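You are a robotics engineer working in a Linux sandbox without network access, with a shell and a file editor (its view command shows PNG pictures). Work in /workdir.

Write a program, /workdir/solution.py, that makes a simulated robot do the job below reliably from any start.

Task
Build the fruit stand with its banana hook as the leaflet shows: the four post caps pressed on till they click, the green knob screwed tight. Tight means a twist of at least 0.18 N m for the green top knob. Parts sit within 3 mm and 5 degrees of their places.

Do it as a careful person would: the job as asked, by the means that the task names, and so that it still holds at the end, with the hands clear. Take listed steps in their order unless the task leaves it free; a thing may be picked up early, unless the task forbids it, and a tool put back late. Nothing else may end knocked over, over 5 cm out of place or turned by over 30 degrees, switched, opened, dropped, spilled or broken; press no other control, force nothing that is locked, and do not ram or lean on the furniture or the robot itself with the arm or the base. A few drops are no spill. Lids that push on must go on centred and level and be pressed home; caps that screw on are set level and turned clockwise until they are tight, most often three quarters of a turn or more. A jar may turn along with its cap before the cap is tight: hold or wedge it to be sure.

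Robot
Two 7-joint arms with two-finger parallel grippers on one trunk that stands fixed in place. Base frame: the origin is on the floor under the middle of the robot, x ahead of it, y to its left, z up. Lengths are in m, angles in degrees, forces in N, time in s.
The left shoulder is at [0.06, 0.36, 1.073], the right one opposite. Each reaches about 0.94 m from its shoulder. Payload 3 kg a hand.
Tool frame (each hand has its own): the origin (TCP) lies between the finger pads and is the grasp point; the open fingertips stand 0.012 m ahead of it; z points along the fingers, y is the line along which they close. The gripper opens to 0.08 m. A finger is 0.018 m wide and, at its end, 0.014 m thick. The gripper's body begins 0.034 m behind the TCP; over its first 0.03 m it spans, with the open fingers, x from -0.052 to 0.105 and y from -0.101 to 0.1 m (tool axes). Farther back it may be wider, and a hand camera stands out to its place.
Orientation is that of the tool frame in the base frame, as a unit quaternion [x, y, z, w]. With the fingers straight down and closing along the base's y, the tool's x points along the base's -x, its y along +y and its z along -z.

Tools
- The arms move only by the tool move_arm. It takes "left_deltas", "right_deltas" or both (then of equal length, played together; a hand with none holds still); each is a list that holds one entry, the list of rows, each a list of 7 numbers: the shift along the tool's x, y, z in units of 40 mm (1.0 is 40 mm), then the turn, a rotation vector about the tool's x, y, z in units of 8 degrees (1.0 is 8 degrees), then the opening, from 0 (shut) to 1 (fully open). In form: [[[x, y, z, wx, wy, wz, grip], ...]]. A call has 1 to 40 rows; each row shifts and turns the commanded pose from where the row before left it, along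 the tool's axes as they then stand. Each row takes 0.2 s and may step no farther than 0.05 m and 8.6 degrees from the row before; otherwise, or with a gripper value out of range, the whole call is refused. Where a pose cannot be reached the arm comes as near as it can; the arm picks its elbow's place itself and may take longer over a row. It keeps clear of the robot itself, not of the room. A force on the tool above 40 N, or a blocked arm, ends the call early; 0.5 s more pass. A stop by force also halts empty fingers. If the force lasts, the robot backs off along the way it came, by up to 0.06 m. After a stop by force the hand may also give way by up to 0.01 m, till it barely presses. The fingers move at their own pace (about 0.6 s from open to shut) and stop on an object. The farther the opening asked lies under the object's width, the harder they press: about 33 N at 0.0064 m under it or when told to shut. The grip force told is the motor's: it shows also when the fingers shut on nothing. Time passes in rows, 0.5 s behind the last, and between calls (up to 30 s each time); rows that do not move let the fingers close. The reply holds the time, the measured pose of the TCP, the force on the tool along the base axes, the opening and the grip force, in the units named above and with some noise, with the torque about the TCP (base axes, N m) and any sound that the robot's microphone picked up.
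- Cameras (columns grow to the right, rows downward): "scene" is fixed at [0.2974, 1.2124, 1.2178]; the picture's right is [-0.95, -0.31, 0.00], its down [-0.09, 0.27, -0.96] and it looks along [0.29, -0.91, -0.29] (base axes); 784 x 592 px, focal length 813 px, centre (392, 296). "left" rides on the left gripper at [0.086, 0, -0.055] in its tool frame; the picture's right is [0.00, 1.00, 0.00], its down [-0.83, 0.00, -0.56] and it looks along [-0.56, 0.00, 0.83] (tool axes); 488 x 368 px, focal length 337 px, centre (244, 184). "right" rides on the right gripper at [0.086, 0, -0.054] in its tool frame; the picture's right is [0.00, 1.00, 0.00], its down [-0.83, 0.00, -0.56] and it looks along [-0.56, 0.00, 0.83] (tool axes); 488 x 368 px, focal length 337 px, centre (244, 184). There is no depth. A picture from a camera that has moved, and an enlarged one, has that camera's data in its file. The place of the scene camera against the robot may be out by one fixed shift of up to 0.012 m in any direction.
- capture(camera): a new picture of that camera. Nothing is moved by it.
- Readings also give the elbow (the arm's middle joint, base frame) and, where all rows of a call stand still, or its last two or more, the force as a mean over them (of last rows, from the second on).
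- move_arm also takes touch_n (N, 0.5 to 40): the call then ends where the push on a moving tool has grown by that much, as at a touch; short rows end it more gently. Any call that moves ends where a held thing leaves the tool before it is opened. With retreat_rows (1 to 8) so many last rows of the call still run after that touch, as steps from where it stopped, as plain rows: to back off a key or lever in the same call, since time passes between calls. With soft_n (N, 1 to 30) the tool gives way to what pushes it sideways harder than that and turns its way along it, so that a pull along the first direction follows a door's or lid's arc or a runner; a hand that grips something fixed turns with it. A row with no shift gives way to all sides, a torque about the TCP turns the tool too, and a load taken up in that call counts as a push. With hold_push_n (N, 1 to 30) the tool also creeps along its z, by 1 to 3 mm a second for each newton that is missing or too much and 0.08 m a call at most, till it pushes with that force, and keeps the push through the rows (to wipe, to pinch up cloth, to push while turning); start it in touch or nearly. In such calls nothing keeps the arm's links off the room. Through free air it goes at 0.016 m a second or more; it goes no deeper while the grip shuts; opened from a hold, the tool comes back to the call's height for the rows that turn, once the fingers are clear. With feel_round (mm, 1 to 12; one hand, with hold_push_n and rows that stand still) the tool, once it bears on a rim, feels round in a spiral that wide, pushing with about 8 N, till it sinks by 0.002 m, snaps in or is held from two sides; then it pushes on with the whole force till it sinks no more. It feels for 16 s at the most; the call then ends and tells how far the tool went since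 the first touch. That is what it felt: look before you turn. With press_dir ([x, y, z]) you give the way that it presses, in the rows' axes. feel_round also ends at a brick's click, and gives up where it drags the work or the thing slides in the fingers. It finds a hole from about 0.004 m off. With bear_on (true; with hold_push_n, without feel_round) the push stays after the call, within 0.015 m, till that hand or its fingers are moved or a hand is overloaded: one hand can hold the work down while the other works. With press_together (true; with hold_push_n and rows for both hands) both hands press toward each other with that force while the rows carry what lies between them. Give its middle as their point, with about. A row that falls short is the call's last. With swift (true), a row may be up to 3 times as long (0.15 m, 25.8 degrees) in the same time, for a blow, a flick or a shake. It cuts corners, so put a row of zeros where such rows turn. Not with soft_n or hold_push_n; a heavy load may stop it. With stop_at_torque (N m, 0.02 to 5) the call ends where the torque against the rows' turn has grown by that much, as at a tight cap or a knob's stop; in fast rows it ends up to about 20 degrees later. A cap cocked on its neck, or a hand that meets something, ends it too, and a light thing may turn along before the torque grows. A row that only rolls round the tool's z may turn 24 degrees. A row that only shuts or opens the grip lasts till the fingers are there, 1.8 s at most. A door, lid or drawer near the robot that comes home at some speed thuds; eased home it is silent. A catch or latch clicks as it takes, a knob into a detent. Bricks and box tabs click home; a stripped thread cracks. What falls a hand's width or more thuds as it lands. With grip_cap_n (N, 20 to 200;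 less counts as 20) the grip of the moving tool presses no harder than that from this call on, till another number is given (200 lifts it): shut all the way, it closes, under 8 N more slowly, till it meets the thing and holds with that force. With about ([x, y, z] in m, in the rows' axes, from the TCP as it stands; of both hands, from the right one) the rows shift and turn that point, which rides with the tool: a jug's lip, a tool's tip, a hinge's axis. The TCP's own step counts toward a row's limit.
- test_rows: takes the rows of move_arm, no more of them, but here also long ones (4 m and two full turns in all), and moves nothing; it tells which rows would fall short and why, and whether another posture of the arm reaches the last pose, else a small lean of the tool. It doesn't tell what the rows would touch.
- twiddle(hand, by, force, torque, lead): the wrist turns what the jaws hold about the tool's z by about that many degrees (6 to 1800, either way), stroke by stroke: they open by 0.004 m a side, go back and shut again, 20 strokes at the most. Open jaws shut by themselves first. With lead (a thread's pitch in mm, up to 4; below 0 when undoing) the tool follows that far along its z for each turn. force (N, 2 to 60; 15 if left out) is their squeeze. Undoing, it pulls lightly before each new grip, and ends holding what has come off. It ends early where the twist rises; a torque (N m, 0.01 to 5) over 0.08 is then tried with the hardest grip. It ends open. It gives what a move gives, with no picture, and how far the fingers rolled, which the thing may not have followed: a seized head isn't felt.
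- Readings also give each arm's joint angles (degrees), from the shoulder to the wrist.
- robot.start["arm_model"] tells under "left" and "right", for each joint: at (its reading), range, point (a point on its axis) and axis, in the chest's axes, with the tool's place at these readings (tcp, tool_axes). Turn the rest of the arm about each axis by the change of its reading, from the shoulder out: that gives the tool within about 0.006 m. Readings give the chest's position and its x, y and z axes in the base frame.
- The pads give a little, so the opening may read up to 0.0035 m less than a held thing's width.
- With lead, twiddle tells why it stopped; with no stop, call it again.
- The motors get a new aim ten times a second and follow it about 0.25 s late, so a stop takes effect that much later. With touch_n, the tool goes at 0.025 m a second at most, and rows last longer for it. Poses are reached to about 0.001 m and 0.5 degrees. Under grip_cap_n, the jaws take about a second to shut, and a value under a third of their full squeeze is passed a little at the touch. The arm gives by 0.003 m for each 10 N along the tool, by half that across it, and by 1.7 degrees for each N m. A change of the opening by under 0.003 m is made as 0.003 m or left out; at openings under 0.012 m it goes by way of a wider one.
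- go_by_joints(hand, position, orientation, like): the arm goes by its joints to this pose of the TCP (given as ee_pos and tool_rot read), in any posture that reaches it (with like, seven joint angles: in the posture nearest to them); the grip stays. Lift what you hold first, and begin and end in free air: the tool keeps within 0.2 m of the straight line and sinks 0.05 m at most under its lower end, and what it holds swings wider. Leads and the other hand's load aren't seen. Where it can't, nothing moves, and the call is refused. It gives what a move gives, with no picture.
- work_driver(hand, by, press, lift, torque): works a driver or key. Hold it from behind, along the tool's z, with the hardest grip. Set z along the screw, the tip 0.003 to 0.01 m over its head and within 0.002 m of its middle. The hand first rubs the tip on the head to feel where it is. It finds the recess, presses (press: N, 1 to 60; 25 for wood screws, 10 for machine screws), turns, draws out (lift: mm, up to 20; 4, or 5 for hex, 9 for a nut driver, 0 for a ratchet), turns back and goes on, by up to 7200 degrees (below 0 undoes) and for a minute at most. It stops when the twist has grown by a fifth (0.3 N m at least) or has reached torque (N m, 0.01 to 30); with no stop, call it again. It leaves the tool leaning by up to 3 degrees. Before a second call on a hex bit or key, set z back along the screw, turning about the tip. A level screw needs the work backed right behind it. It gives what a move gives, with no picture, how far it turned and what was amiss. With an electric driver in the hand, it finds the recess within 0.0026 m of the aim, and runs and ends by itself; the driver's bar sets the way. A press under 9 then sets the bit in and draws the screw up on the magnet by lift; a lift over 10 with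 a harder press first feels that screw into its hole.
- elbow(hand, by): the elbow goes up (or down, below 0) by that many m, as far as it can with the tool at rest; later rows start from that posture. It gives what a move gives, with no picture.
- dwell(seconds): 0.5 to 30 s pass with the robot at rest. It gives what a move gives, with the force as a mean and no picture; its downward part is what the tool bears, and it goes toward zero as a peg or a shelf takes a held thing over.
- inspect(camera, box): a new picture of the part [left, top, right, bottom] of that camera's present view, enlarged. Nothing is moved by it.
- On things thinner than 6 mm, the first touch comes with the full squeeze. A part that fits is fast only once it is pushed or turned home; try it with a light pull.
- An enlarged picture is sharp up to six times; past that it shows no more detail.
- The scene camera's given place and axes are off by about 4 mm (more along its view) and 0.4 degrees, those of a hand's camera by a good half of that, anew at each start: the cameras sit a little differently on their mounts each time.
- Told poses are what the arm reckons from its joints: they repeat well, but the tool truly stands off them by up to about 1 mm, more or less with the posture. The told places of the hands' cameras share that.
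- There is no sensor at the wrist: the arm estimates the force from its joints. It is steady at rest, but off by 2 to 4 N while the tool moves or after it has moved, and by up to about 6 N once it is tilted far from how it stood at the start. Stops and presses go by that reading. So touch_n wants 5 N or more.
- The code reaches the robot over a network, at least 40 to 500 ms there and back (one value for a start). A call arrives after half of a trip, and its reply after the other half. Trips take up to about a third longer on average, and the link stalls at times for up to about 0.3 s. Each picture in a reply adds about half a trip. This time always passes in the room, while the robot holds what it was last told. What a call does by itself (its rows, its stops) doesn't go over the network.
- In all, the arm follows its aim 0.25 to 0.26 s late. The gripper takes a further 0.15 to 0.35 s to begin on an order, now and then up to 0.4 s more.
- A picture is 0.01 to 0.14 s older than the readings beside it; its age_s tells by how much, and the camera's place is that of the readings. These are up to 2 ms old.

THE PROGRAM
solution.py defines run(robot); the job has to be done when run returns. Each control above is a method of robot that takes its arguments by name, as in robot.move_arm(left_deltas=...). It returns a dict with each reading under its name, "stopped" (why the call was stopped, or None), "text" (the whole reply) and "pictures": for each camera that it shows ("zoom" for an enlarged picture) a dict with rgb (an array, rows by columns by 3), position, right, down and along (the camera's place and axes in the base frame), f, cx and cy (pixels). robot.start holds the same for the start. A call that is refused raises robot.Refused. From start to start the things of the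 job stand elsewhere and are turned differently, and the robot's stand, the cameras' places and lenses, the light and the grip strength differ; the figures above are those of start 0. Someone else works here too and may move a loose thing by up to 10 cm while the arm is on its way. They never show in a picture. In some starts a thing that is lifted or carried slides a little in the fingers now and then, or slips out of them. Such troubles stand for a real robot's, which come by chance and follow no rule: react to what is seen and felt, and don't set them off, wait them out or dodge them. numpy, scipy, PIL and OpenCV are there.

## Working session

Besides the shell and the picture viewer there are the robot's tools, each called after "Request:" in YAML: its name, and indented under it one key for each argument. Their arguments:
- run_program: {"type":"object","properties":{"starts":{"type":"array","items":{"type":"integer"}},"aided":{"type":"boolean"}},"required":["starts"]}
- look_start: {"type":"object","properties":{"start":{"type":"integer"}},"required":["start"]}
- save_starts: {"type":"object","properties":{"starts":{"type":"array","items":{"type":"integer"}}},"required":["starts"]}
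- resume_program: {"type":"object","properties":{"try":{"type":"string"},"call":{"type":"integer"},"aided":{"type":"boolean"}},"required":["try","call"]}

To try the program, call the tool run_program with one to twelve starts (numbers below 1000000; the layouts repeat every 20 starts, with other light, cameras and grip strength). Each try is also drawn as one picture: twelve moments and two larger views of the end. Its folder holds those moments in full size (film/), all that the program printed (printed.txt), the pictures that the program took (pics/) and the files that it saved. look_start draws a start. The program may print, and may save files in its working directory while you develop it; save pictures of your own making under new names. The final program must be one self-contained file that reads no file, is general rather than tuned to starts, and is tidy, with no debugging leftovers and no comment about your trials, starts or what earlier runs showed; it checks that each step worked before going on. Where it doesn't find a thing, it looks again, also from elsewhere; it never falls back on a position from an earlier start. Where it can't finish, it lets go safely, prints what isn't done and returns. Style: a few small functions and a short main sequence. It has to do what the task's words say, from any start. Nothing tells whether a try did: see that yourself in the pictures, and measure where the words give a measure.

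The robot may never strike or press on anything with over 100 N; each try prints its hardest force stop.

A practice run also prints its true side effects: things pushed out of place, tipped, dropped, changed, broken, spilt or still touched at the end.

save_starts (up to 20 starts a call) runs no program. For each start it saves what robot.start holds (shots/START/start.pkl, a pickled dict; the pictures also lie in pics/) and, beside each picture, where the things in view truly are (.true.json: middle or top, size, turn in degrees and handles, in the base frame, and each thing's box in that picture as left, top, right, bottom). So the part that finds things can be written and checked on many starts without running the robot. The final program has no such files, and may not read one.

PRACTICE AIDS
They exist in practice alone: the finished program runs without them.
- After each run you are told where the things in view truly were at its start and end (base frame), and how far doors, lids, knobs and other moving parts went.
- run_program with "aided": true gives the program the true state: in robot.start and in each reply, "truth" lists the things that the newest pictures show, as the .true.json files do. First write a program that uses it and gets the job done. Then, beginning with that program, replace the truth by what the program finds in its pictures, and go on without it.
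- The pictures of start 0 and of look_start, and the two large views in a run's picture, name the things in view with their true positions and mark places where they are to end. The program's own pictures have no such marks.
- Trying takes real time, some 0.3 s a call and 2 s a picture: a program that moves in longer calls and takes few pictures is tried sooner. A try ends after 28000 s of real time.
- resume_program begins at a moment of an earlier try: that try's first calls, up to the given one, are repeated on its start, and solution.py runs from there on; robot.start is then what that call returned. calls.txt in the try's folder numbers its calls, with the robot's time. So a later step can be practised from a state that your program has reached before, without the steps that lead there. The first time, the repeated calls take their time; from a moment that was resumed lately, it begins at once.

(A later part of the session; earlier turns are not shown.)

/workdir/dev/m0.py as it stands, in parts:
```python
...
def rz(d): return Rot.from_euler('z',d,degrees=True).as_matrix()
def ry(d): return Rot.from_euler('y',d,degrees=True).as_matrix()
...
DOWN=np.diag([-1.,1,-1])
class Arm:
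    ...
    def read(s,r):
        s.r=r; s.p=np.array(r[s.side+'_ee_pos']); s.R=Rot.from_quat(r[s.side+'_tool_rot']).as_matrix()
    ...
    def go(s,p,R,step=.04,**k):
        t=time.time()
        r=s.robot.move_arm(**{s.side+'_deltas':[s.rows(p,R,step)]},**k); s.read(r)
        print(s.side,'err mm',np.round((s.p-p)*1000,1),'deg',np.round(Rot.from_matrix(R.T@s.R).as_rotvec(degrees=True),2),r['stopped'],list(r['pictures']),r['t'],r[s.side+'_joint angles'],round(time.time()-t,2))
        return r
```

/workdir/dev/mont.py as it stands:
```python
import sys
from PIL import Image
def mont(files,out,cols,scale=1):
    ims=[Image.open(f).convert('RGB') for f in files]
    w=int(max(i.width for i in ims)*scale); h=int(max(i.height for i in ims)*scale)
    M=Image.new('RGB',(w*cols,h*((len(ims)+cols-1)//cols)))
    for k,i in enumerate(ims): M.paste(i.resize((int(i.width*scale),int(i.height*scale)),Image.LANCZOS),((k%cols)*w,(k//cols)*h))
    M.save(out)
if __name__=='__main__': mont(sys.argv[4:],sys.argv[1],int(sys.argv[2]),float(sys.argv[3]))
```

Request:
run_program:
  starts: [13]
  aided: true

```text
start 13: the program ran to its end; ended at 40 s after 32 calls; force stops 0; side effects: none; picture: runs/004_start13/film.png
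truly, at the start (base frame, m): bamboo base with posts middle [0.785, 0.012, 0.788], turned -87.0 degrees; long dark board middle [0.861, 0.307, 0.765], turned -91.0 degrees; floor slat middle [0.707, 0.309, 0.755], turned -91.0 degrees; long dark board middle [0.823, 0.307, 0.765], turned -91.0 degrees; floor slat middle [0.663, 0.309, 0.755], turned -91.0 degrees; long dark board middle [0.785, 0.308, 0.765], turned -91.0 degrees; floor slat middle [0.619, 0.31, 0.755], turned -91.0 degrees; long dark board middle [0.747, 0.308, 0.765], turned -91.0 degrees; floor slat middle [0.575, 0.31, 0.755], turned -91.0 degrees; end board with hand slot middle [0.88, -0.232, 0.782], turned -88.0 degrees; notched bearer middle [0.718, -0.167, 0.758], turned -88.0 degrees; end board with hand slot middle [0.84, -0.233, 0.782], turned -88.0 degrees; notched bearer middle [0.719, -0.212, 0.758], turned -88.0 degrees; mast middle [0.864, -0.383, 0.873], turned -88.0 degrees; banana hook arm middle [0.719, -0.267, 0.76], turned -88.0 degrees; green top knob middle [0.634, -0.37, 0.761], turned -88.0 degrees
truly, at the end (base frame, m): bamboo base with posts middle [0.665, 0.012, 0.788], turned -87.0 degrees; long dark board middle [0.861, 0.307, 0.765], turned -91.0 degrees; floor slat middle [0.707, 0.309, 0.755], turned -91.0 degrees; long dark board middle [0.823, 0.307, 0.765], turned -91.0 degrees; floor slat middle [0.663, 0.309, 0.755], turned -91.0 degrees; long dark board middle [0.785, 0.308, 0.765], turned -91.0 degrees; floor slat middle [0.619, 0.31, 0.755], turned -91.0 degrees; long dark board middle [0.747, 0.308, 0.765], turned -91.0 degrees; floor slat middle [0.575, 0.31, 0.755], turned -91.0 degrees; end board with hand slot middle [0.88, -0.232, 0.782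], turned -88.0 degrees; notched bearer middle [0.718, -0.167, 0.758], turned -88.0 degrees; end board with hand slot middle [0.84, -0.233, 0.782], turned -88.0 degrees; notched bearer middle [0.719, -0.212, 0.758], turned -88.0 degrees; mast middle [0.864, -0.383, 0.873], turned -88.0 degrees; banana hook arm middle [0.719, -0.267, 0.76], turned -88.0 degrees; green top knob middle [0.634, -0.37, 0.761], turned -88.0 degrees
ft_wrist_torque: [0.12, 0.55, -0.01]
left_grip_width: 0.026
left_finger_force: 36.1
left_joint angles: [12.9, 25.4, 12.1, 127.5, -11.0, 27.9, -53.3]
left_elbow: [0.2589, 0.2962, 1.3239]
right_ee_pos: [0.5626, -0.1062, 0.8145]
right_tool_rot: [0.725, -0.688, -0.001, -0.001]
right_wrist_force: [3.5, -0.9, 0.0]
right_wrist_torque: [-0.19, 0.19, 0.05]
right_grip_width: 0.026
right_finger_force: 36.7
right_joint angles: [14.0, 27.6, 12.1, 123.9, -11.2, 29.4, -58.5]
right_elbow: [0.267, -0.2909, 1.3158]
left joints allow a turn about the tool's z of: [190.0, -220.0]
right joints allow a turn about the tool's z of: [220.0, -180.0]
chest position: [-0.0001, -0.0001, 1.073]
chest axes: [[1.0, 0.0, 0.0], [0.0, 1.0, 0.0], [0.0, 0.0, 1.0]]
t: 33.2
left_ee_pos: [0.5505, 0.1209, 0.8157]
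left_tool_rot: [0.688, 0.725, 0.001, 0.001]
left_wrist_force: [2.7, 0.3, -2.2]
left_mean force: [2.91, 0.45, -2.0]
left_wrist_torque: [0.03, 0.26, 0.12]
left_grip_width: 0.0559
left_finger_force: 0.0
left_joint angles: [13.0, 25.4, 12.1, 127.6, -11.1, 27.9, -53.2]
left_elbow: [0.2589, 0.2962, 1.3239]
right_ee_pos: [0.5622, -0.1062, 0.8144]
right_tool_rot: [0.726, -0.688, 0.0, 0.0]
right_wrist_force: [0.7, 0.8, -0.5]
right_mean force: [0.78, 0.77, -0.34]
right_wrist_torque: [0.09, 0.19, 0.01]
right_grip_width: 0.0559
right_finger_force: 0.0
right_joint angles: [14.0, 27.5, 12.0, 124.0, -11.3, 29.5, -58.5]
right_elbow: [0.267, -0.2909, 1.3158]
left joints allow a turn about the tool's z of: [190.0, -220.0]
right joints allow a turn about the tool's z of: [220.0, -180.0]
chest position: [-0.0001, -0.0001, 1.073]
chest axes: [[1.0, 0.0, 0.0], [0.0, 1.0, 0.0], [0.0, 0.0, 1.0]]
left err mm [ 0.1 -0.3 -0.7] deg [ 0.    0.   -0.49] None [] 34.6 [10.4, 12.8, 15.7, 127.8, -5.4, 39.9, -56.7] 0.6
right err mm [ 0.1  0.7 -0.5] deg [ 0.25 -0.07  0.49] None [] 36.0 [11.5, 15.4, 15.6, 124.4, -6.3, 40.6, -61.4] 0.57
left err mm [ 0.6 -0.2 -0.4] deg [0.   0.   0.11] None [] 38.9 [-4.2, -21.9, 5.8, 152.9, 2.9, 48.9, -0.8] 1.28
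every row is in reach
right hand would fall short: row 12 (row 12: the arm is stretched; short by 0.011 m and 3.0 degrees; no clear posture reaches the last pose from here; it does with the tool turned by [21.0, -21.0, 0.0] degrees about the base axes)
right hand would fall short: row 11, 12 (row 11: the arm is stretched; short by 0.004 m and 1.0 degrees; no clear posture reaches the last pose from here; it does with the tool turned by [21.0, -21.0, 0.0] degrees about the base axes)
```

```bash
cd /workdir; head -45 runs/004_start13/printed.txt | cut -c1-200; python3 dev/mont.py pics/m.png 3 0.8 runs/004_start13/pics/*zoom.png
```

```text
left err mm [-0.7  0.7  0.6] deg [0.11 0.   0.23] None [] 1.3 [3.5, 0.8, 3.3, 137.2, 0.0, 41.9, 6.7] 0.56
[0.5494, 0.3005, 0.9505] [1.5, -2.2, -1.6] 2.5
[0.5494, 0.3005, 0.9505] [1.5, -2.2, -1.6] 3.8
[0.5494, 0.3005, 0.9505] [1.4, -2.3, -1.6] 5.1
left err mm [0.1 0.  0. ] deg [-0.02 -0.26 -0.39] None [] 7.9 [4.0, 1.0, 3.0, 137.2, -0.3, 41.8, 52.6] 0.94
left err mm [0.2 0.1 0.1] deg [ 0.11 -0.04  0.28] None [] 11.9 [3.1, 1.0, 3.8, 137.1, 0.0, 42.0, -38.4] 1.28
[0.5502, 0.3001, 0.9501] 15.3
[0.5502, 0.3001, 0.9501] 16.3
[0.5502, 0.3001, 0.9501] 17.2
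left err mm [-0.  -0.8 -1.4] deg [ 0.41 -0.07  0.41] None [] 19.2 [10.6, 31.0, 12.2, 101.9, -8.1, 48.3, -60.9] 0.81
right err mm [0.2 0.3 1. ] deg [-0.24 -0.09 -0.24] None [] 22.4 [11.7, 33.3, 12.0, 97.6, -8.3, 50.2, -66.1] 1.68
left err mm [0.1 0.7 0.5] deg [-0.08  0.08 -0.32] None [] 24.2 [11.8, 39.3, 10.4, 101.9, -10.6, 39.6, -58.7] 0.88
right err mm [-0.2  0.2 -0.7] deg [0.4  0.09 0.  ] None [] 25.9 [12.8, 41.6, 10.4, 97.9, -10.8, 41.1, -64.3] 0.88
t: 27.8
left_ee_pos: [0.6708, 0.12, 0.8157]
left_tool_rot: [0.687, 0.727, 0.001, 0.0]
left_wrist_force: [2.2, -0.2, -0.6]
left_mean force: [1.32, -0.37, -1.0]
left_wrist_torque: [0.22, 0.82, -0.12]
left_grip_width: 0.026
left_finger_force: 35.7
left_joint angles: [11.8, 39.2, 10.4, 102.0, -10.6, 39.7, -58.7]
left_elbow: [0.3141, 0.2919, 1.2662]
right_ee_pos: [0.683, -0.1064, 0.8145]
right_tool_rot: [0.727, -0.687, 0.0, 0.0]
right_wrist_force: [0.9, 0.7, 0.6]
right_mean force: [0.34, 0.67, 0.18]
right_wrist_torque: [-0.05, 0.45, 0.42]
right_grip_width: 0.026
right_finger_force: 35.9
right_joint angles: [12.7, 41.7, 10.5, 97.6, -10.6, 41.6, -64.6]
right_elbow: [0.3209, -0.286, 1.2551]
left joints allow a turn about the tool's z of: [170.0, -210.0]
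right joints allow a turn about the tool's z of: [220.0, -170.0]
chest position: [-0.0001, -0.0001, 1.073]
chest axes: [[1.0, 0.0, 0.0], [0.0, 1.0, 0.0], [0.0, 0.0, 1.0]]
t: 31.0
left_ee_pos: [0.5512, 0.1208, 0.8158]
left_tool_rot: [0.688, 0.725, 0.0, 0.001]
left_wrist_force: [6.5, 1.7, 1.1]
left_wrist_torque: [0.12, 0.55, -0.01]
left_grip_width: 0.026
left_finger_force: 36.1
left_joint angles: [12.9, 25.4, 12.1, 127.5, -11.0, 27.9, -53.3]
left_elbow: [0.2589, 0.2962, 1.3239]
```

View /workdir/pics/m.png

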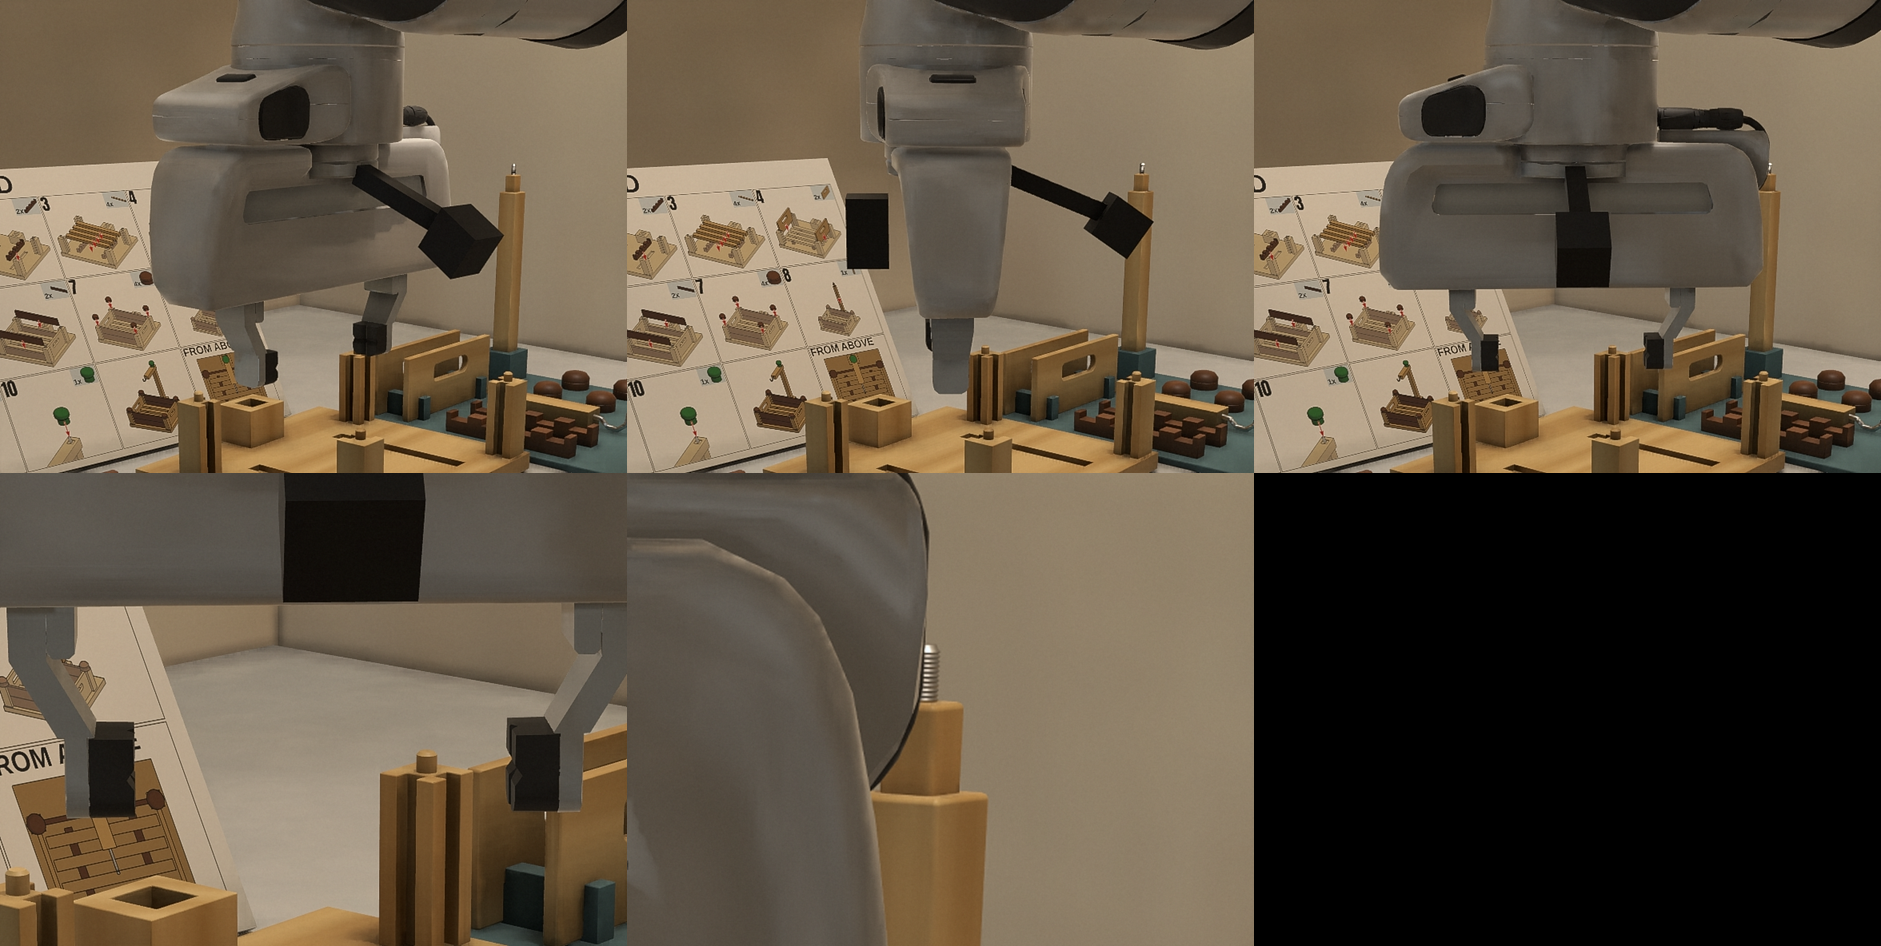

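```bash
cd /workdir; cat dev/m0.py > solution.py; cat >> solution.py <<'E'
def run(robot):
    L,R=Arm(robot,'left'),Arm(robot,'right')
    b=[t for t in robot.start['truth'] if 'base' in t['name']][0]
    c=np.array([*b['centre'][:2],.74])
    log=[]
    def shot(a,box=None):
        r=robot.inspect(camera=a.side,box=box) if box else robot.capture(camera=a.side)
        log.append(dict(side=a.side,r={k:v for k,v in a.r.items() if k!='pictures'},p=a.p,R=a.R,pic=dict(list(r['pictures'].values())[0])))
    L.go([.5,.4,1.0],DOWN)
    R.go([.65,-.05,.95],DOWN)
    cum=np.zeros(6);p0=R.p.copy();R0=R.R.copy()
    seq=[(0,.5)]*4+[(0,-.5)]*4+[(1,.5)]*4+[(1,-.5)]*4+[(2,10),(2,10),(2,-10),(2,-10),(0,20),(0,-20),(1,20),(1,-20)]+[(5,.3)]*4+[(5,-.3)]*4+[(0,.2)]*3+[(3,.3)]*3+[(3,-.3)]*3
    for ax,d in seq:
        row=[0.]*6+[1]; row[ax]=d/(40 if ax<3 else 8); cum[ax]+=d
        r=robot.move_arm(right_deltas=[[row]]); R.read(r)
        print('cmd',cum.round(1),'got',(R0.T@(R.p-p0)*1000).round(1),Rot.from_matrix(R0.T@R.R).as_rotvec(degrees=True).round(2),r['right_wrist_force'])
    for a,s in((R,-1),(L,1)):
        for off,yaw,lean in [((-.05,.03,.25),0,0),((-.05,.05,.18),0,10),((-.08,0,.22),45,0),((-.05,.03,.22),90,0),((-.05,.03,.22),-45,0),((-.05,.03,.22),-90,0),((-.06,.08,.2),-90,10),((-.12,.2,.22),-45,15),((-.18,.05,.2),0,20),((-.03,0,.17),0,0)]:
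            a.go(c+np.array(off)*[1,s,1],rz(yaw*s)@DOWN@ry(lean)); shot(a)
            shot(a,[122,60,366,244])
        a.go([.5,.35*s,1.0],DOWN)
    pickle.dump(log,open('log.pkl','wb'))
E
```

```text
(no output)
```

Request:
run_program:
  starts: [16]
  aided: true

```text
start 16: the program ran to its end; ended at 104 s after 105 calls; force stops 0; side effects: none; picture: runs/005_start16/film.png
truly, at the start (base frame, m): bamboo base with posts middle [0.71, 0.033, 0.788], turned -89.0 degrees; long dark board middle [0.868, 0.322, 0.765], turned -91.0 degrees; floor slat middle [0.714, 0.324, 0.755], turned -91.0 degrees; long dark board middle [0.83, 0.323, 0.765], turned -91.0 degrees; floor slat middle [0.67, 0.325, 0.755], turned -91.0 degrees; long dark board middle [0.792, 0.323, 0.765], turned -91.0 degrees; floor slat middle [0.626, 0.326, 0.755], turned -91.0 degrees; long dark board middle [0.754, 0.324, 0.765], turned -91.0 degrees; floor slat middle [0.582, 0.326, 0.755], turned -91.0 degrees; end board with hand slot middle [0.865, -0.235, 0.782], turned -90.0 degrees; notched bearer middle [0.705, -0.165, 0.758], turned -90.0 degrees; end board with hand slot middle [0.825, -0.235, 0.782], turned -90.0 degrees; notched bearer middle [0.705, -0.21, 0.758], turned -90.0 degrees; mast middle [0.845, -0.385, 0.873], turned -90.0 degrees; banana hook arm middle [0.703, -0.265, 0.76], turned -90.0 degrees; green top knob middle [0.615, -0.365, 0.761], turned -90.0 degrees
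truly, at the end (base frame, m): bamboo base with posts middle [0.71, 0.033, 0.788], turned -89.0 degrees; long dark board middle [0.868, 0.322, 0.765], turned -91.0 degrees; floor slat middle [0.714, 0.324, 0.755], turned -91.0 degrees; long dark board middle [0.83, 0.323, 0.765], turned -91.0 degrees; floor slat middle [0.67, 0.325, 0.755], turned -91.0 degrees; long dark board middle [0.792, 0.323, 0.765], turned -91.0 degrees; floor slat middle [0.626, 0.326, 0.755], turned -91.0 degrees; long dark board middle [0.754, 0.324, 0.765], turned -91.0 degrees; floor slat middle [0.582, 0.326, 0.755], turned -91.0 degrees; end board with hand slot middle [0.865, -0.235, 0.782], turned -90.0 degrees; notched bearer middle [0.705, -0.165, 0.758], turned -90.0 degrees; end board with hand slot middle [0.825, -0.235, 0.782], turned -90.0 degrees; notched bearer middle [0.705, -0.21, 0.758], turned -90.0 degrees; mast middle [0.845, -0.385, 0.873], turned -90.0 degrees; banana hook arm middle [0.703, -0.265, 0.76], turned -90.0 degrees; green top knob middle [0.615, -0.365, 0.761], turned -90.0 degrees
 err mm [ 0.   0.1 -0.6] deg [0.11 0.   0.11] None [] 43.9 [24.8, 31.6, 8.1, 86.0, -4.9, 62.9, 34.0] 0.55
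right err mm [0.  1.  0.7] deg [-0.07  0.1  -0.47] None [] 45.8 [21.8, 39.8, 9.1, 81.5, -0.9, 67.9, 29.1] 0.65
right err mm [-0.2 -0.3 -0.6] deg [0.04 0.11 0.28] None [] 48.6 [33.8, 31.4, 0.8, 90.6, -0.4, 58.2, 80.0] 0.83
right err mm [-0.1 -0.   0. ] deg [-0.16 -0.    0.08] None [] 51.3 [37.1, 33.1, -7.3, 88.0, 4.5, 59.0, 118.8] 0.83
right err mm [ 0.4 -0.7  0.1] deg [ 0.15 -0.06 -0.28] None [] 56.2 [19.2, 33.8, 14.8, 87.9, -9.6, 59.5, -8.8] 1.57
right err mm [-0.3  0.4  0.2] deg [-0.   -0.16 -0.  ] None [] 58.8 [13.5, 34.9, 22.2, 87.8, -14.4, 60.1, -50.8] 0.86
right err mm [-0.4 -0.5  0.4] deg [-0.1   0.14  0.24] None [] 60.7 [14.9, 32.7, 18.3, 92.4, -20.7, 63.4, -48.4] 0.51
right err mm [ 0.5  0.4 -0.6] deg [ 0.06 -0.06 -0.21] None [] 63.3 [10.6, 17.8, 12.1, 110.0, -10.2, 66.8, -17.5] 0.81
right err mm [ 0.5 -0.1  0.2] deg [-0.02  0.17  0.11] None [] 66.0 [20.6, 24.2, 13.8, 103.9, 5.9, 69.5, 31.1] 0.72
right err mm [-0.6  0.2 -0.1] deg [ 0.23  0.23 -0.23] None [] 68.6 [26.5, 43.4, 8.0, 78.2, -6.4, 59.1, 35.5] 0.67
right err mm [-1.   0.4 -2.2] deg [-0.34 -0.34  0.  ] None [] 72.2 [4.0, -13.1, -2.8, 145.0, -0.4, 47.7, 1.6] 1.06
left err mm [ 1.3  0.9 -1.2] deg [-0.23  0.11  0.  ] None [] 75.1 [18.2, 25.9, 9.4, 95.2, -4.9, 59.4, 29.2] 1.02
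left err mm [-0.2 -1.2 -0.2] deg [ 0.11 -0.02  0.01] None [] 77.0 [15.8, 34.3, 9.8, 91.0, -1.4, 64.2, 25.1] 0.46
left err mm [-0.1  0.8 -0.3] deg [-0.21 -0.09 -0.65] None [] 79.6 [27.7, 25.3, 2.4, 100.4, -1.5, 54.5, 76.4] 0.82
left err mm [ 0.  -0.9 -0.1] deg [0.16 0.16 0.49] None [] 82.5 [30.8, 27.3, -5.1, 97.3, 2.9, 55.2, 114.1] 1.0
left err mm [0.4 0.3 0.2] deg [-0.04 -0.11  0.03] None [] 87.4 [12.8, 28.1, 15.6, 97.1, -8.8, 55.9, -13.4] 1.94
left err mm [ 0.   0.2 -0.2] deg [-0.    0.16  0.32] None [] 90.0 [6.8, 29.2, 22.7, 96.9, -13.2, 56.6, -55.9] 0.76
left err mm [-0.4 -0.3 -0.5] deg [ 0.04 -0.26 -0.4 ] None [] 92.0 [8.3, 27.3, 18.8, 101.3, -20.4, 58.7, -52.6] 0.47
left err mm [-0.1 -0.1  0.7] deg [ 0.    0.3  -0.04] None [] 94.6 [4.5, 14.3, 11.8, 115.0, -11.2, 64.9, -22.6] 0.83
left err mm [-0.7 -0.4 -0.1] deg [0.11 0.04 0.02] None [] 97.4 [14.1, 18.7, 14.6, 112.2, 5.3, 67.3, 25.8] 0.87
left err mm [ 1.  -0.4  1.3] deg [-0.11 -0.23  0.11] None [] 99.9 [20.1, 37.0, 9.5, 89.4, -7.2, 54.0, 31.8] 0.75
left err mm [-1.1  0.1  0. ] deg [ 0.11 -0.23  0.23] None [] 103.5 [1.0, -13.2, 0.3, 144.7, 0.2, 48.3, 0.9] 1.15
```

```bash
cd /workdir; cat runs/005*/printed.txt | cut -c1-130; python3 - <<'E'
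import pickle,numpy as np,glob
from scipy.spatial.transform import Rotation as Rot
log=pickle.load(open(glob.glob('/workdir/runs/005*/log.pkl')[0],'rb'))
for s in('right','left'):
    l=[x for x in log if x['side']==s and x['pic']['f']<400]
    A=np.vstack([np.hstack([x['R'],np.eye(3)]) for x in l]);b=np.hstack([x['pic']['position']-x['p'] for x in l])
    for AA in(A[:,:3],A):
        k=np.linalg.lstsq(AA,b,rcond=None)[0];print(s,(k*1000).round(2),((AA@k-b)*1000).std().round(2))
    for x in l:
        C=np.array([x['pic'][k] for k in('right','down','along')]).T
        print(Rot.from_matrix(x['R'].T@C).as_rotvec(degrees=True).round(2),end=' ')
    print()
E
```

```text
left err mm [-0.1  0.6  0.1] deg [0.23 0.   0.11] None [] 1.4 [-0.1, -12.7, -5.3, 144.1, -1.3, 48.5, -4.5] 0.67
right err mm [-0.1  0.3  0.4] deg [0.11 0.   0.11] None [] 3.2 [21.4, 27.7, 7.4, 98.2, -4.3, 54.4, 30.5] 0.79
cmd [0.5 0.  0.  0.  0.  0. ] got [ 0.1 -0.2  0.2] [-0.11  0.   -0.  ] [0.6, 0.2, 1.0]
cmd [1. 0. 0. 0. 0. 0.] got [ 0.9 -0.5  0.3] [-0.11  0.   -0.  ] [1.1, 0.6, 2.0]
cmd [1.5 0.  0.  0.  0.  0. ] got [1.5 0.5 0.2] [-0.11  0.   -0.  ] [2.0, 0.6, 1.7]
cmd [2. 0. 0. 0. 0. 0.] got [ 2.2 -0.1  0.3] [-0.11  0.   -0.  ] [0.8, 0.3, 1.0]
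cmd [1.5 0.  0.  0.  0.  0. ] got [1.5 0.1 0.3] [-0.11  0.   -0.  ] [1.5, 0.3, 1.6]
cmd [1. 0. 0. 0. 0. 0.] got [1.4 0.1 0.3] [-0.11  0.   -0.  ] [1.6, 0.3, 1.6]
cmd [0.5 0.  0.  0.  0.  0. ] got [-0.3 -0.4  0.2] [-0.11  0.   -0.  ] [0.1, 0.2, 1.1]
cmd [0. 0. 0. 0. 0. 0.] got [-0.2 -0.3  0.2] [-0.11  0.   -0.  ] [0.2, 0.4, 1.3]
cmd [0.  0.5 0.  0.  0.  0. ] got [-0.2 -0.3  0.2] [-0.11  0.   -0.  ] [0.2, 0.2, 1.3]
cmd [0. 1. 0. 0. 0. 0.] got [0.5 0.9 0.1] [-0.11  0.   -0.  ] [0.4, 1.4, 0.5]
cmd [0.  1.5 0.  0.  0.  0. ] got [-0.4  1.2  0.2] [-0.11  0.   -0.  ] [-0.1, 1.2, 0.3]
cmd [0. 2. 0. 0. 0. 0.] got [0.1 2.2 0.1] [-0.11  0.   -0.  ] [0.2, 1.5, -0.2]
cmd [0.  1.5 0.  0.  0.  0. ] got [0.1 2.2 0.2] [-0.11  0.   -0.  ] [0.2, 1.5, -0.2]
cmd [0. 1. 0. 0. 0. 0.] got [-0.4  1.2  0.1] [-0.11  0.   -0.  ] [0.8, 1.2, -0.1]
cmd [0.  0.5 0.  0.  0.  0. ] got [0.5 0.9 0.2] [-0.11  0.   -0.  ] [0.5, 2.2, -0.2]
cmd [0. 0. 0. 0. 0. 0.] got [ 0.1 -0.3  0.2] [-0.11  0.   -0.  ] [0.3, 2.0, 0.7]
cmd [ 0.  0. 10.  0.  0.  0.] got [-0.2 -0.1 10.5] [-0.11  0.   -0.  ] [0.2, 0.9, 1.5]
cmd [ 0.  0. 20.  0.  0.  0.] got [-0.4  0.2 20. ] [-0.11  0.   -0.  ] [0.2, 0.6, -0.4]
cmd [ 0.  0. 10.  0.  0.  0.] got [-0.  -0.3 10.2] [-0.11  0.   -0.  ] [2.3, -0.5, -0.5]
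cmd [0. 0. 0. 0. 0. 0.] got [ 0.1 -0.1  0.5] [-0.11  0.   -0.  ] [-1.2, 0.9, 1.0]
cmd [20.  0.  0.  0.  0.  0.] got [20.   0.1  0.7] [-0.11 -0.11  0.  ] [0.9, 1.8, 0.6]
cmd [0. 0. 0. 0. 0. 0.] got [ 0.   0.3 -0.4] [-0.11  0.11 -0.  ] [0.2, 0.5, 3.9]
cmd [ 0. 20.  0.  0.  0.  0.] got [-0.4 19.9 -0.6] [-0.11  0.   -0.  ] [-0.2, 0.9, 1.2]
cmd [0. 0. 0. 0. 0. 0.] got [0.1 0.3 0.3] [-0.11  0.   -0.11] [-0.7, -0.5, 1.9]
cmd [0.  0.  0.  0.  0.  0.3] got [0.1 0.6 0.5] [-0.11  0.   -0.11] [-0.8, -0.2, 1.8]
cmd [0.  0.  0.  0.  0.  0.6] got [-0.1  0.   0.5] [-0.11  0.    0.46] [0.2, -0.1, 0.8]
cmd [0.  0.  0.  0.  0.  0.9] got [-0.1  0.1  0.5] [-0.11  0.    0.34] [0.4, -0.1, 0.7]
cmd [0.  0.  0.  0.  0.  1.2] got [-0.1  0.1  0.5] [-0.11  0.    0.92] [0.2, 0.6, 1.4]
cmd [0.  0.  0.  0.  0.  0.9] got [-0.1  0.1  0.5] [-0.11  0.    0.92] [0.2, 0.5, 1.1]
cmd [0.  0.  0.  0.  0.  0.6] got [-0.2  0.   0.4] [-0.11  0.    0.34] [-0.6, -0.4, 1.8]
cmd [0.  0.  0.  0.  0.  0.3] got [-0.1  0.1  0.5] [-0.11  0.    0.34] [-0.5, -0.1, 1.7]
cmd [ 0.  0.  0.  0.  0. -0.] got [-0.2  0.   0.5] [-0.11  0.   -0.11] [-1.4, 0.0, 1.6]
cmd [ 0.2  0.   0.   0.   0.  -0. ] got [-0.1  0.1  0.5] [-0.11  0.   -0.11] [-1.5, 0.1, 1.7]
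cmd [ 0.4  0.   0.   0.   0.  -0. ] got [-0.1  0.1  0.4] [-0.11  0.   -0.11] [-1.2, 0.0, 1.8]
cmd [ 0.6  0.   0.   0.   0.  -0. ] got [ 0.6 -0.3  0.2] [-0.11  0.   -0.  ] [0.6, 0.4, 1.3]
cmd [ 0.6  0.   0.   0.3  0.  -0. ] got [ 0.6 -0.3  0.2] [-0.11  0.   -0.11] [0.5, 0.5, 1.3]
cmd [ 0.6  0.   0.   0.6  0.  -0. ] got [ 0.7 -0.1  0.3] [ 0.34 -0.23 -0.11] [0.3, -0.2, 0.4]
cmd [ 0.6  0.   0.   0.9  0.  -0. ] got [ 0.5 -0.   0.2] [ 0.57  0.23 -0.11] [0.9, 0.0, 1.7]
cmd [ 0.6  0.   0.   0.6  0.  -0. ] got [ 0.6 -0.1  0.2] [ 0.57  0.23 -0.  ] [0.8, 0.0, 1.7]
cmd [ 0.6  0.   0.   0.3  0.  -0. ] got [ 0.6 -0.1  0.3] [ 0.23 -0.23  0.  ] [0.8, 0.9, 1.9]
cmd [ 0.6  0.   0.  -0.   0.  -0. ] got [ 0.5 -0.4  0.1] [-0.11  0.   -0.  ] [2.5, 1.5, 1.2]
right err mm [ 0.   0.1 -0.6] deg [0.11 0.   0.11] None [] 43.9 [24.8, 31.6, 8.1, 86.0, -4.9, 62.9, 34.0] 0.55
right err mm [0.  1.  0.7] deg [-0.07  0.1  -0.47] None [] 45.8 [21.8, 39.8, 9.1, 81.5, -0.9, 67.9, 29.1] 0.65
right err mm [-0.2 -0.3 -0.6] deg [0.04 0.11 0.28] None [] 48.6 [33.8, 31.4, 0.8, 90.6, -0.4, 58.2, 80.0] 0.83
right err mm [-0.1 -0.   0. ] deg [-0.16 -0.    0.08] None [] 51.3 [37.1, 33.1, -7.3, 88.0, 4.5, 59.0, 118.8] 0.83
right err mm [ 0.4 -0.7  0.1] deg [ 0.15 -0.06 -0.28] None [] 56.2 [19.2, 33.8, 14.8, 87.9, -9.6, 59.5, -8.8] 1.57
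right err mm [-0.3  0.4  0.2] deg [-0.   -0.16 -0.  ] None [] 58.8 [13.5, 34.9, 22.2, 87.8, -14.4, 60.1, -50.8] 0.86
right err mm [-0.4 -0.5  0.4] deg [-0.1   0.14  0.24] None [] 60.7 [14.9, 32.7, 18.3, 92.4, -20.7, 63.4, -48.4] 0.51
right err mm [ 0.5  0.4 -0.6] deg [ 0.06 -0.06 -0.21] None [] 63.3 [10.6, 17.8, 12.1, 110.0, -10.2, 66.8, -17.5] 0.81
right err mm [ 0.5 -0.1  0.2] deg [-0.02  0.17  0.11] None [] 66.0 [20.6, 24.2, 13.8, 103.9, 5.9, 69.5, 31.1] 0.72
right err mm [-0.6  0.2 -0.1] deg [ 0.23  0.23 -0.23] None [] 68.6 [26.5, 43.4, 8.0, 78.2, -6.4, 59.1, 35.5] 0.67
right err mm [-1.   0.4 -2.2] deg [-0.34 -0.34  0.  ] None [] 72.2 [4.0, -13.1, -2.8, 145.0, -0.4, 47.7, 1.6] 1.06
left err mm [ 1.3  0.9 -1.2] deg [-0.23  0.11  0.  ] None [] 75.1 [18.2, 25.9, 9.4, 95.2, -4.9, 59.4, 29.2] 1.02
left err mm [-0.2 -1.2 -0.2] deg [ 0.11 -0.02  0.01] None [] 77.0 [15.8, 34.3, 9.8, 91.0, -1.4, 64.2, 25.1] 0.46
left err mm [-0.1  0.8 -0.3] deg [-0.21 -0.09 -0.65] None [] 79.6 [27.7, 25.3, 2.4, 100.4, -1.5, 54.5, 76.4] 0.82
left err mm [ 0.  -0.9 -0.1] deg [0.16 0.16 0.49] None [] 82.5 [30.8, 27.3, -5.1, 97.3, 2.9, 55.2, 114.1] 1.0
left err mm [0.4 0.3 0.2] deg [-0.04 -0.11  0.03] None [] 87.4 [12.8, 28.1, 15.6, 97.1, -8.8, 55.9, -13.4] 1.94
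left err mm [ 0.   0.2 -0.2] deg [-0.    0.16  0.32] None [] 90.0 [6.8, 29.2, 22.7, 96.9, -13.2, 56.6, -55.9] 0.76
left err mm [-0.4 -0.3 -0.5] deg [ 0.04 -0.26 -0.4 ] None [] 92.0 [8.3, 27.3, 18.8, 101.3, -20.4, 58.7, -52.6] 0.47
left err mm [-0.1 -0.1  0.7] deg [ 0.    0.3  -0.04] None [] 94.6 [4.5, 14.3, 11.8, 115.0, -11.2, 64.9, -22.6] 0.83
left err mm [-0.7 -0.4 -0.1] deg [0.11 0.04 0.02] None [] 97.4 [14.1, 18.7, 14.6, 112.2, 5.3, 67.3, 25.8] 0.87
left err mm [ 1.  -0.4  1.3] deg [-0.11 -0.23  0.11] None [] 99.9 [20.1, 37.0, 9.5, 89.4, -7.2, 54.0, 31.8] 0.75
left err mm [-1.1  0.1  0. ] deg [ 0.11 -0.23  0.23] None [] 103.5 [1.0, -13.2, 0.3, 144.7, 0.2, 48.3, 0.9] 1.15
right [ 85.37   0.23 -54.58] 0.36
right [ 8.554e+01  1.000e-02 -5.478e+01  1.300e-01  3.900e-01 -2.200e-01] 0.32
[-26.88 -26.75  87.05] [-26.71 -26.9   87.06] [-26.76 -26.83  86.98] [-26.96 -26.74  86.95] [-26.8  -26.83  87.14] [-26.71 -26.85  87.13] [-26.76 -26.69  87.07] [-26.77 -26.85  87.15] [-26.91 -26.7   86.83] [-26.97 -26.9   87.07] 
left [ 8.660e+01  5.000e-02 -5.464e+01] 0.81
left [ 8.561e+01 -2.000e-02 -5.543e+01 -1.590e+00  5.600e-01 -6.700e-01] 0.36
[-26.82 -26.95  87.03] [-26.86 -26.77  86.99] [-26.7  -26.93  87.31] [-26.63 -26.91  87.14] [-26.71 -26.83  87.09] [-26.91 -26.71  86.85] [-26.73 -26.7   87.16] [-26.7  -26.76  87.01] [-26.94 -26.93  86.99] [-26.87 -26.94  86.98] 
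```

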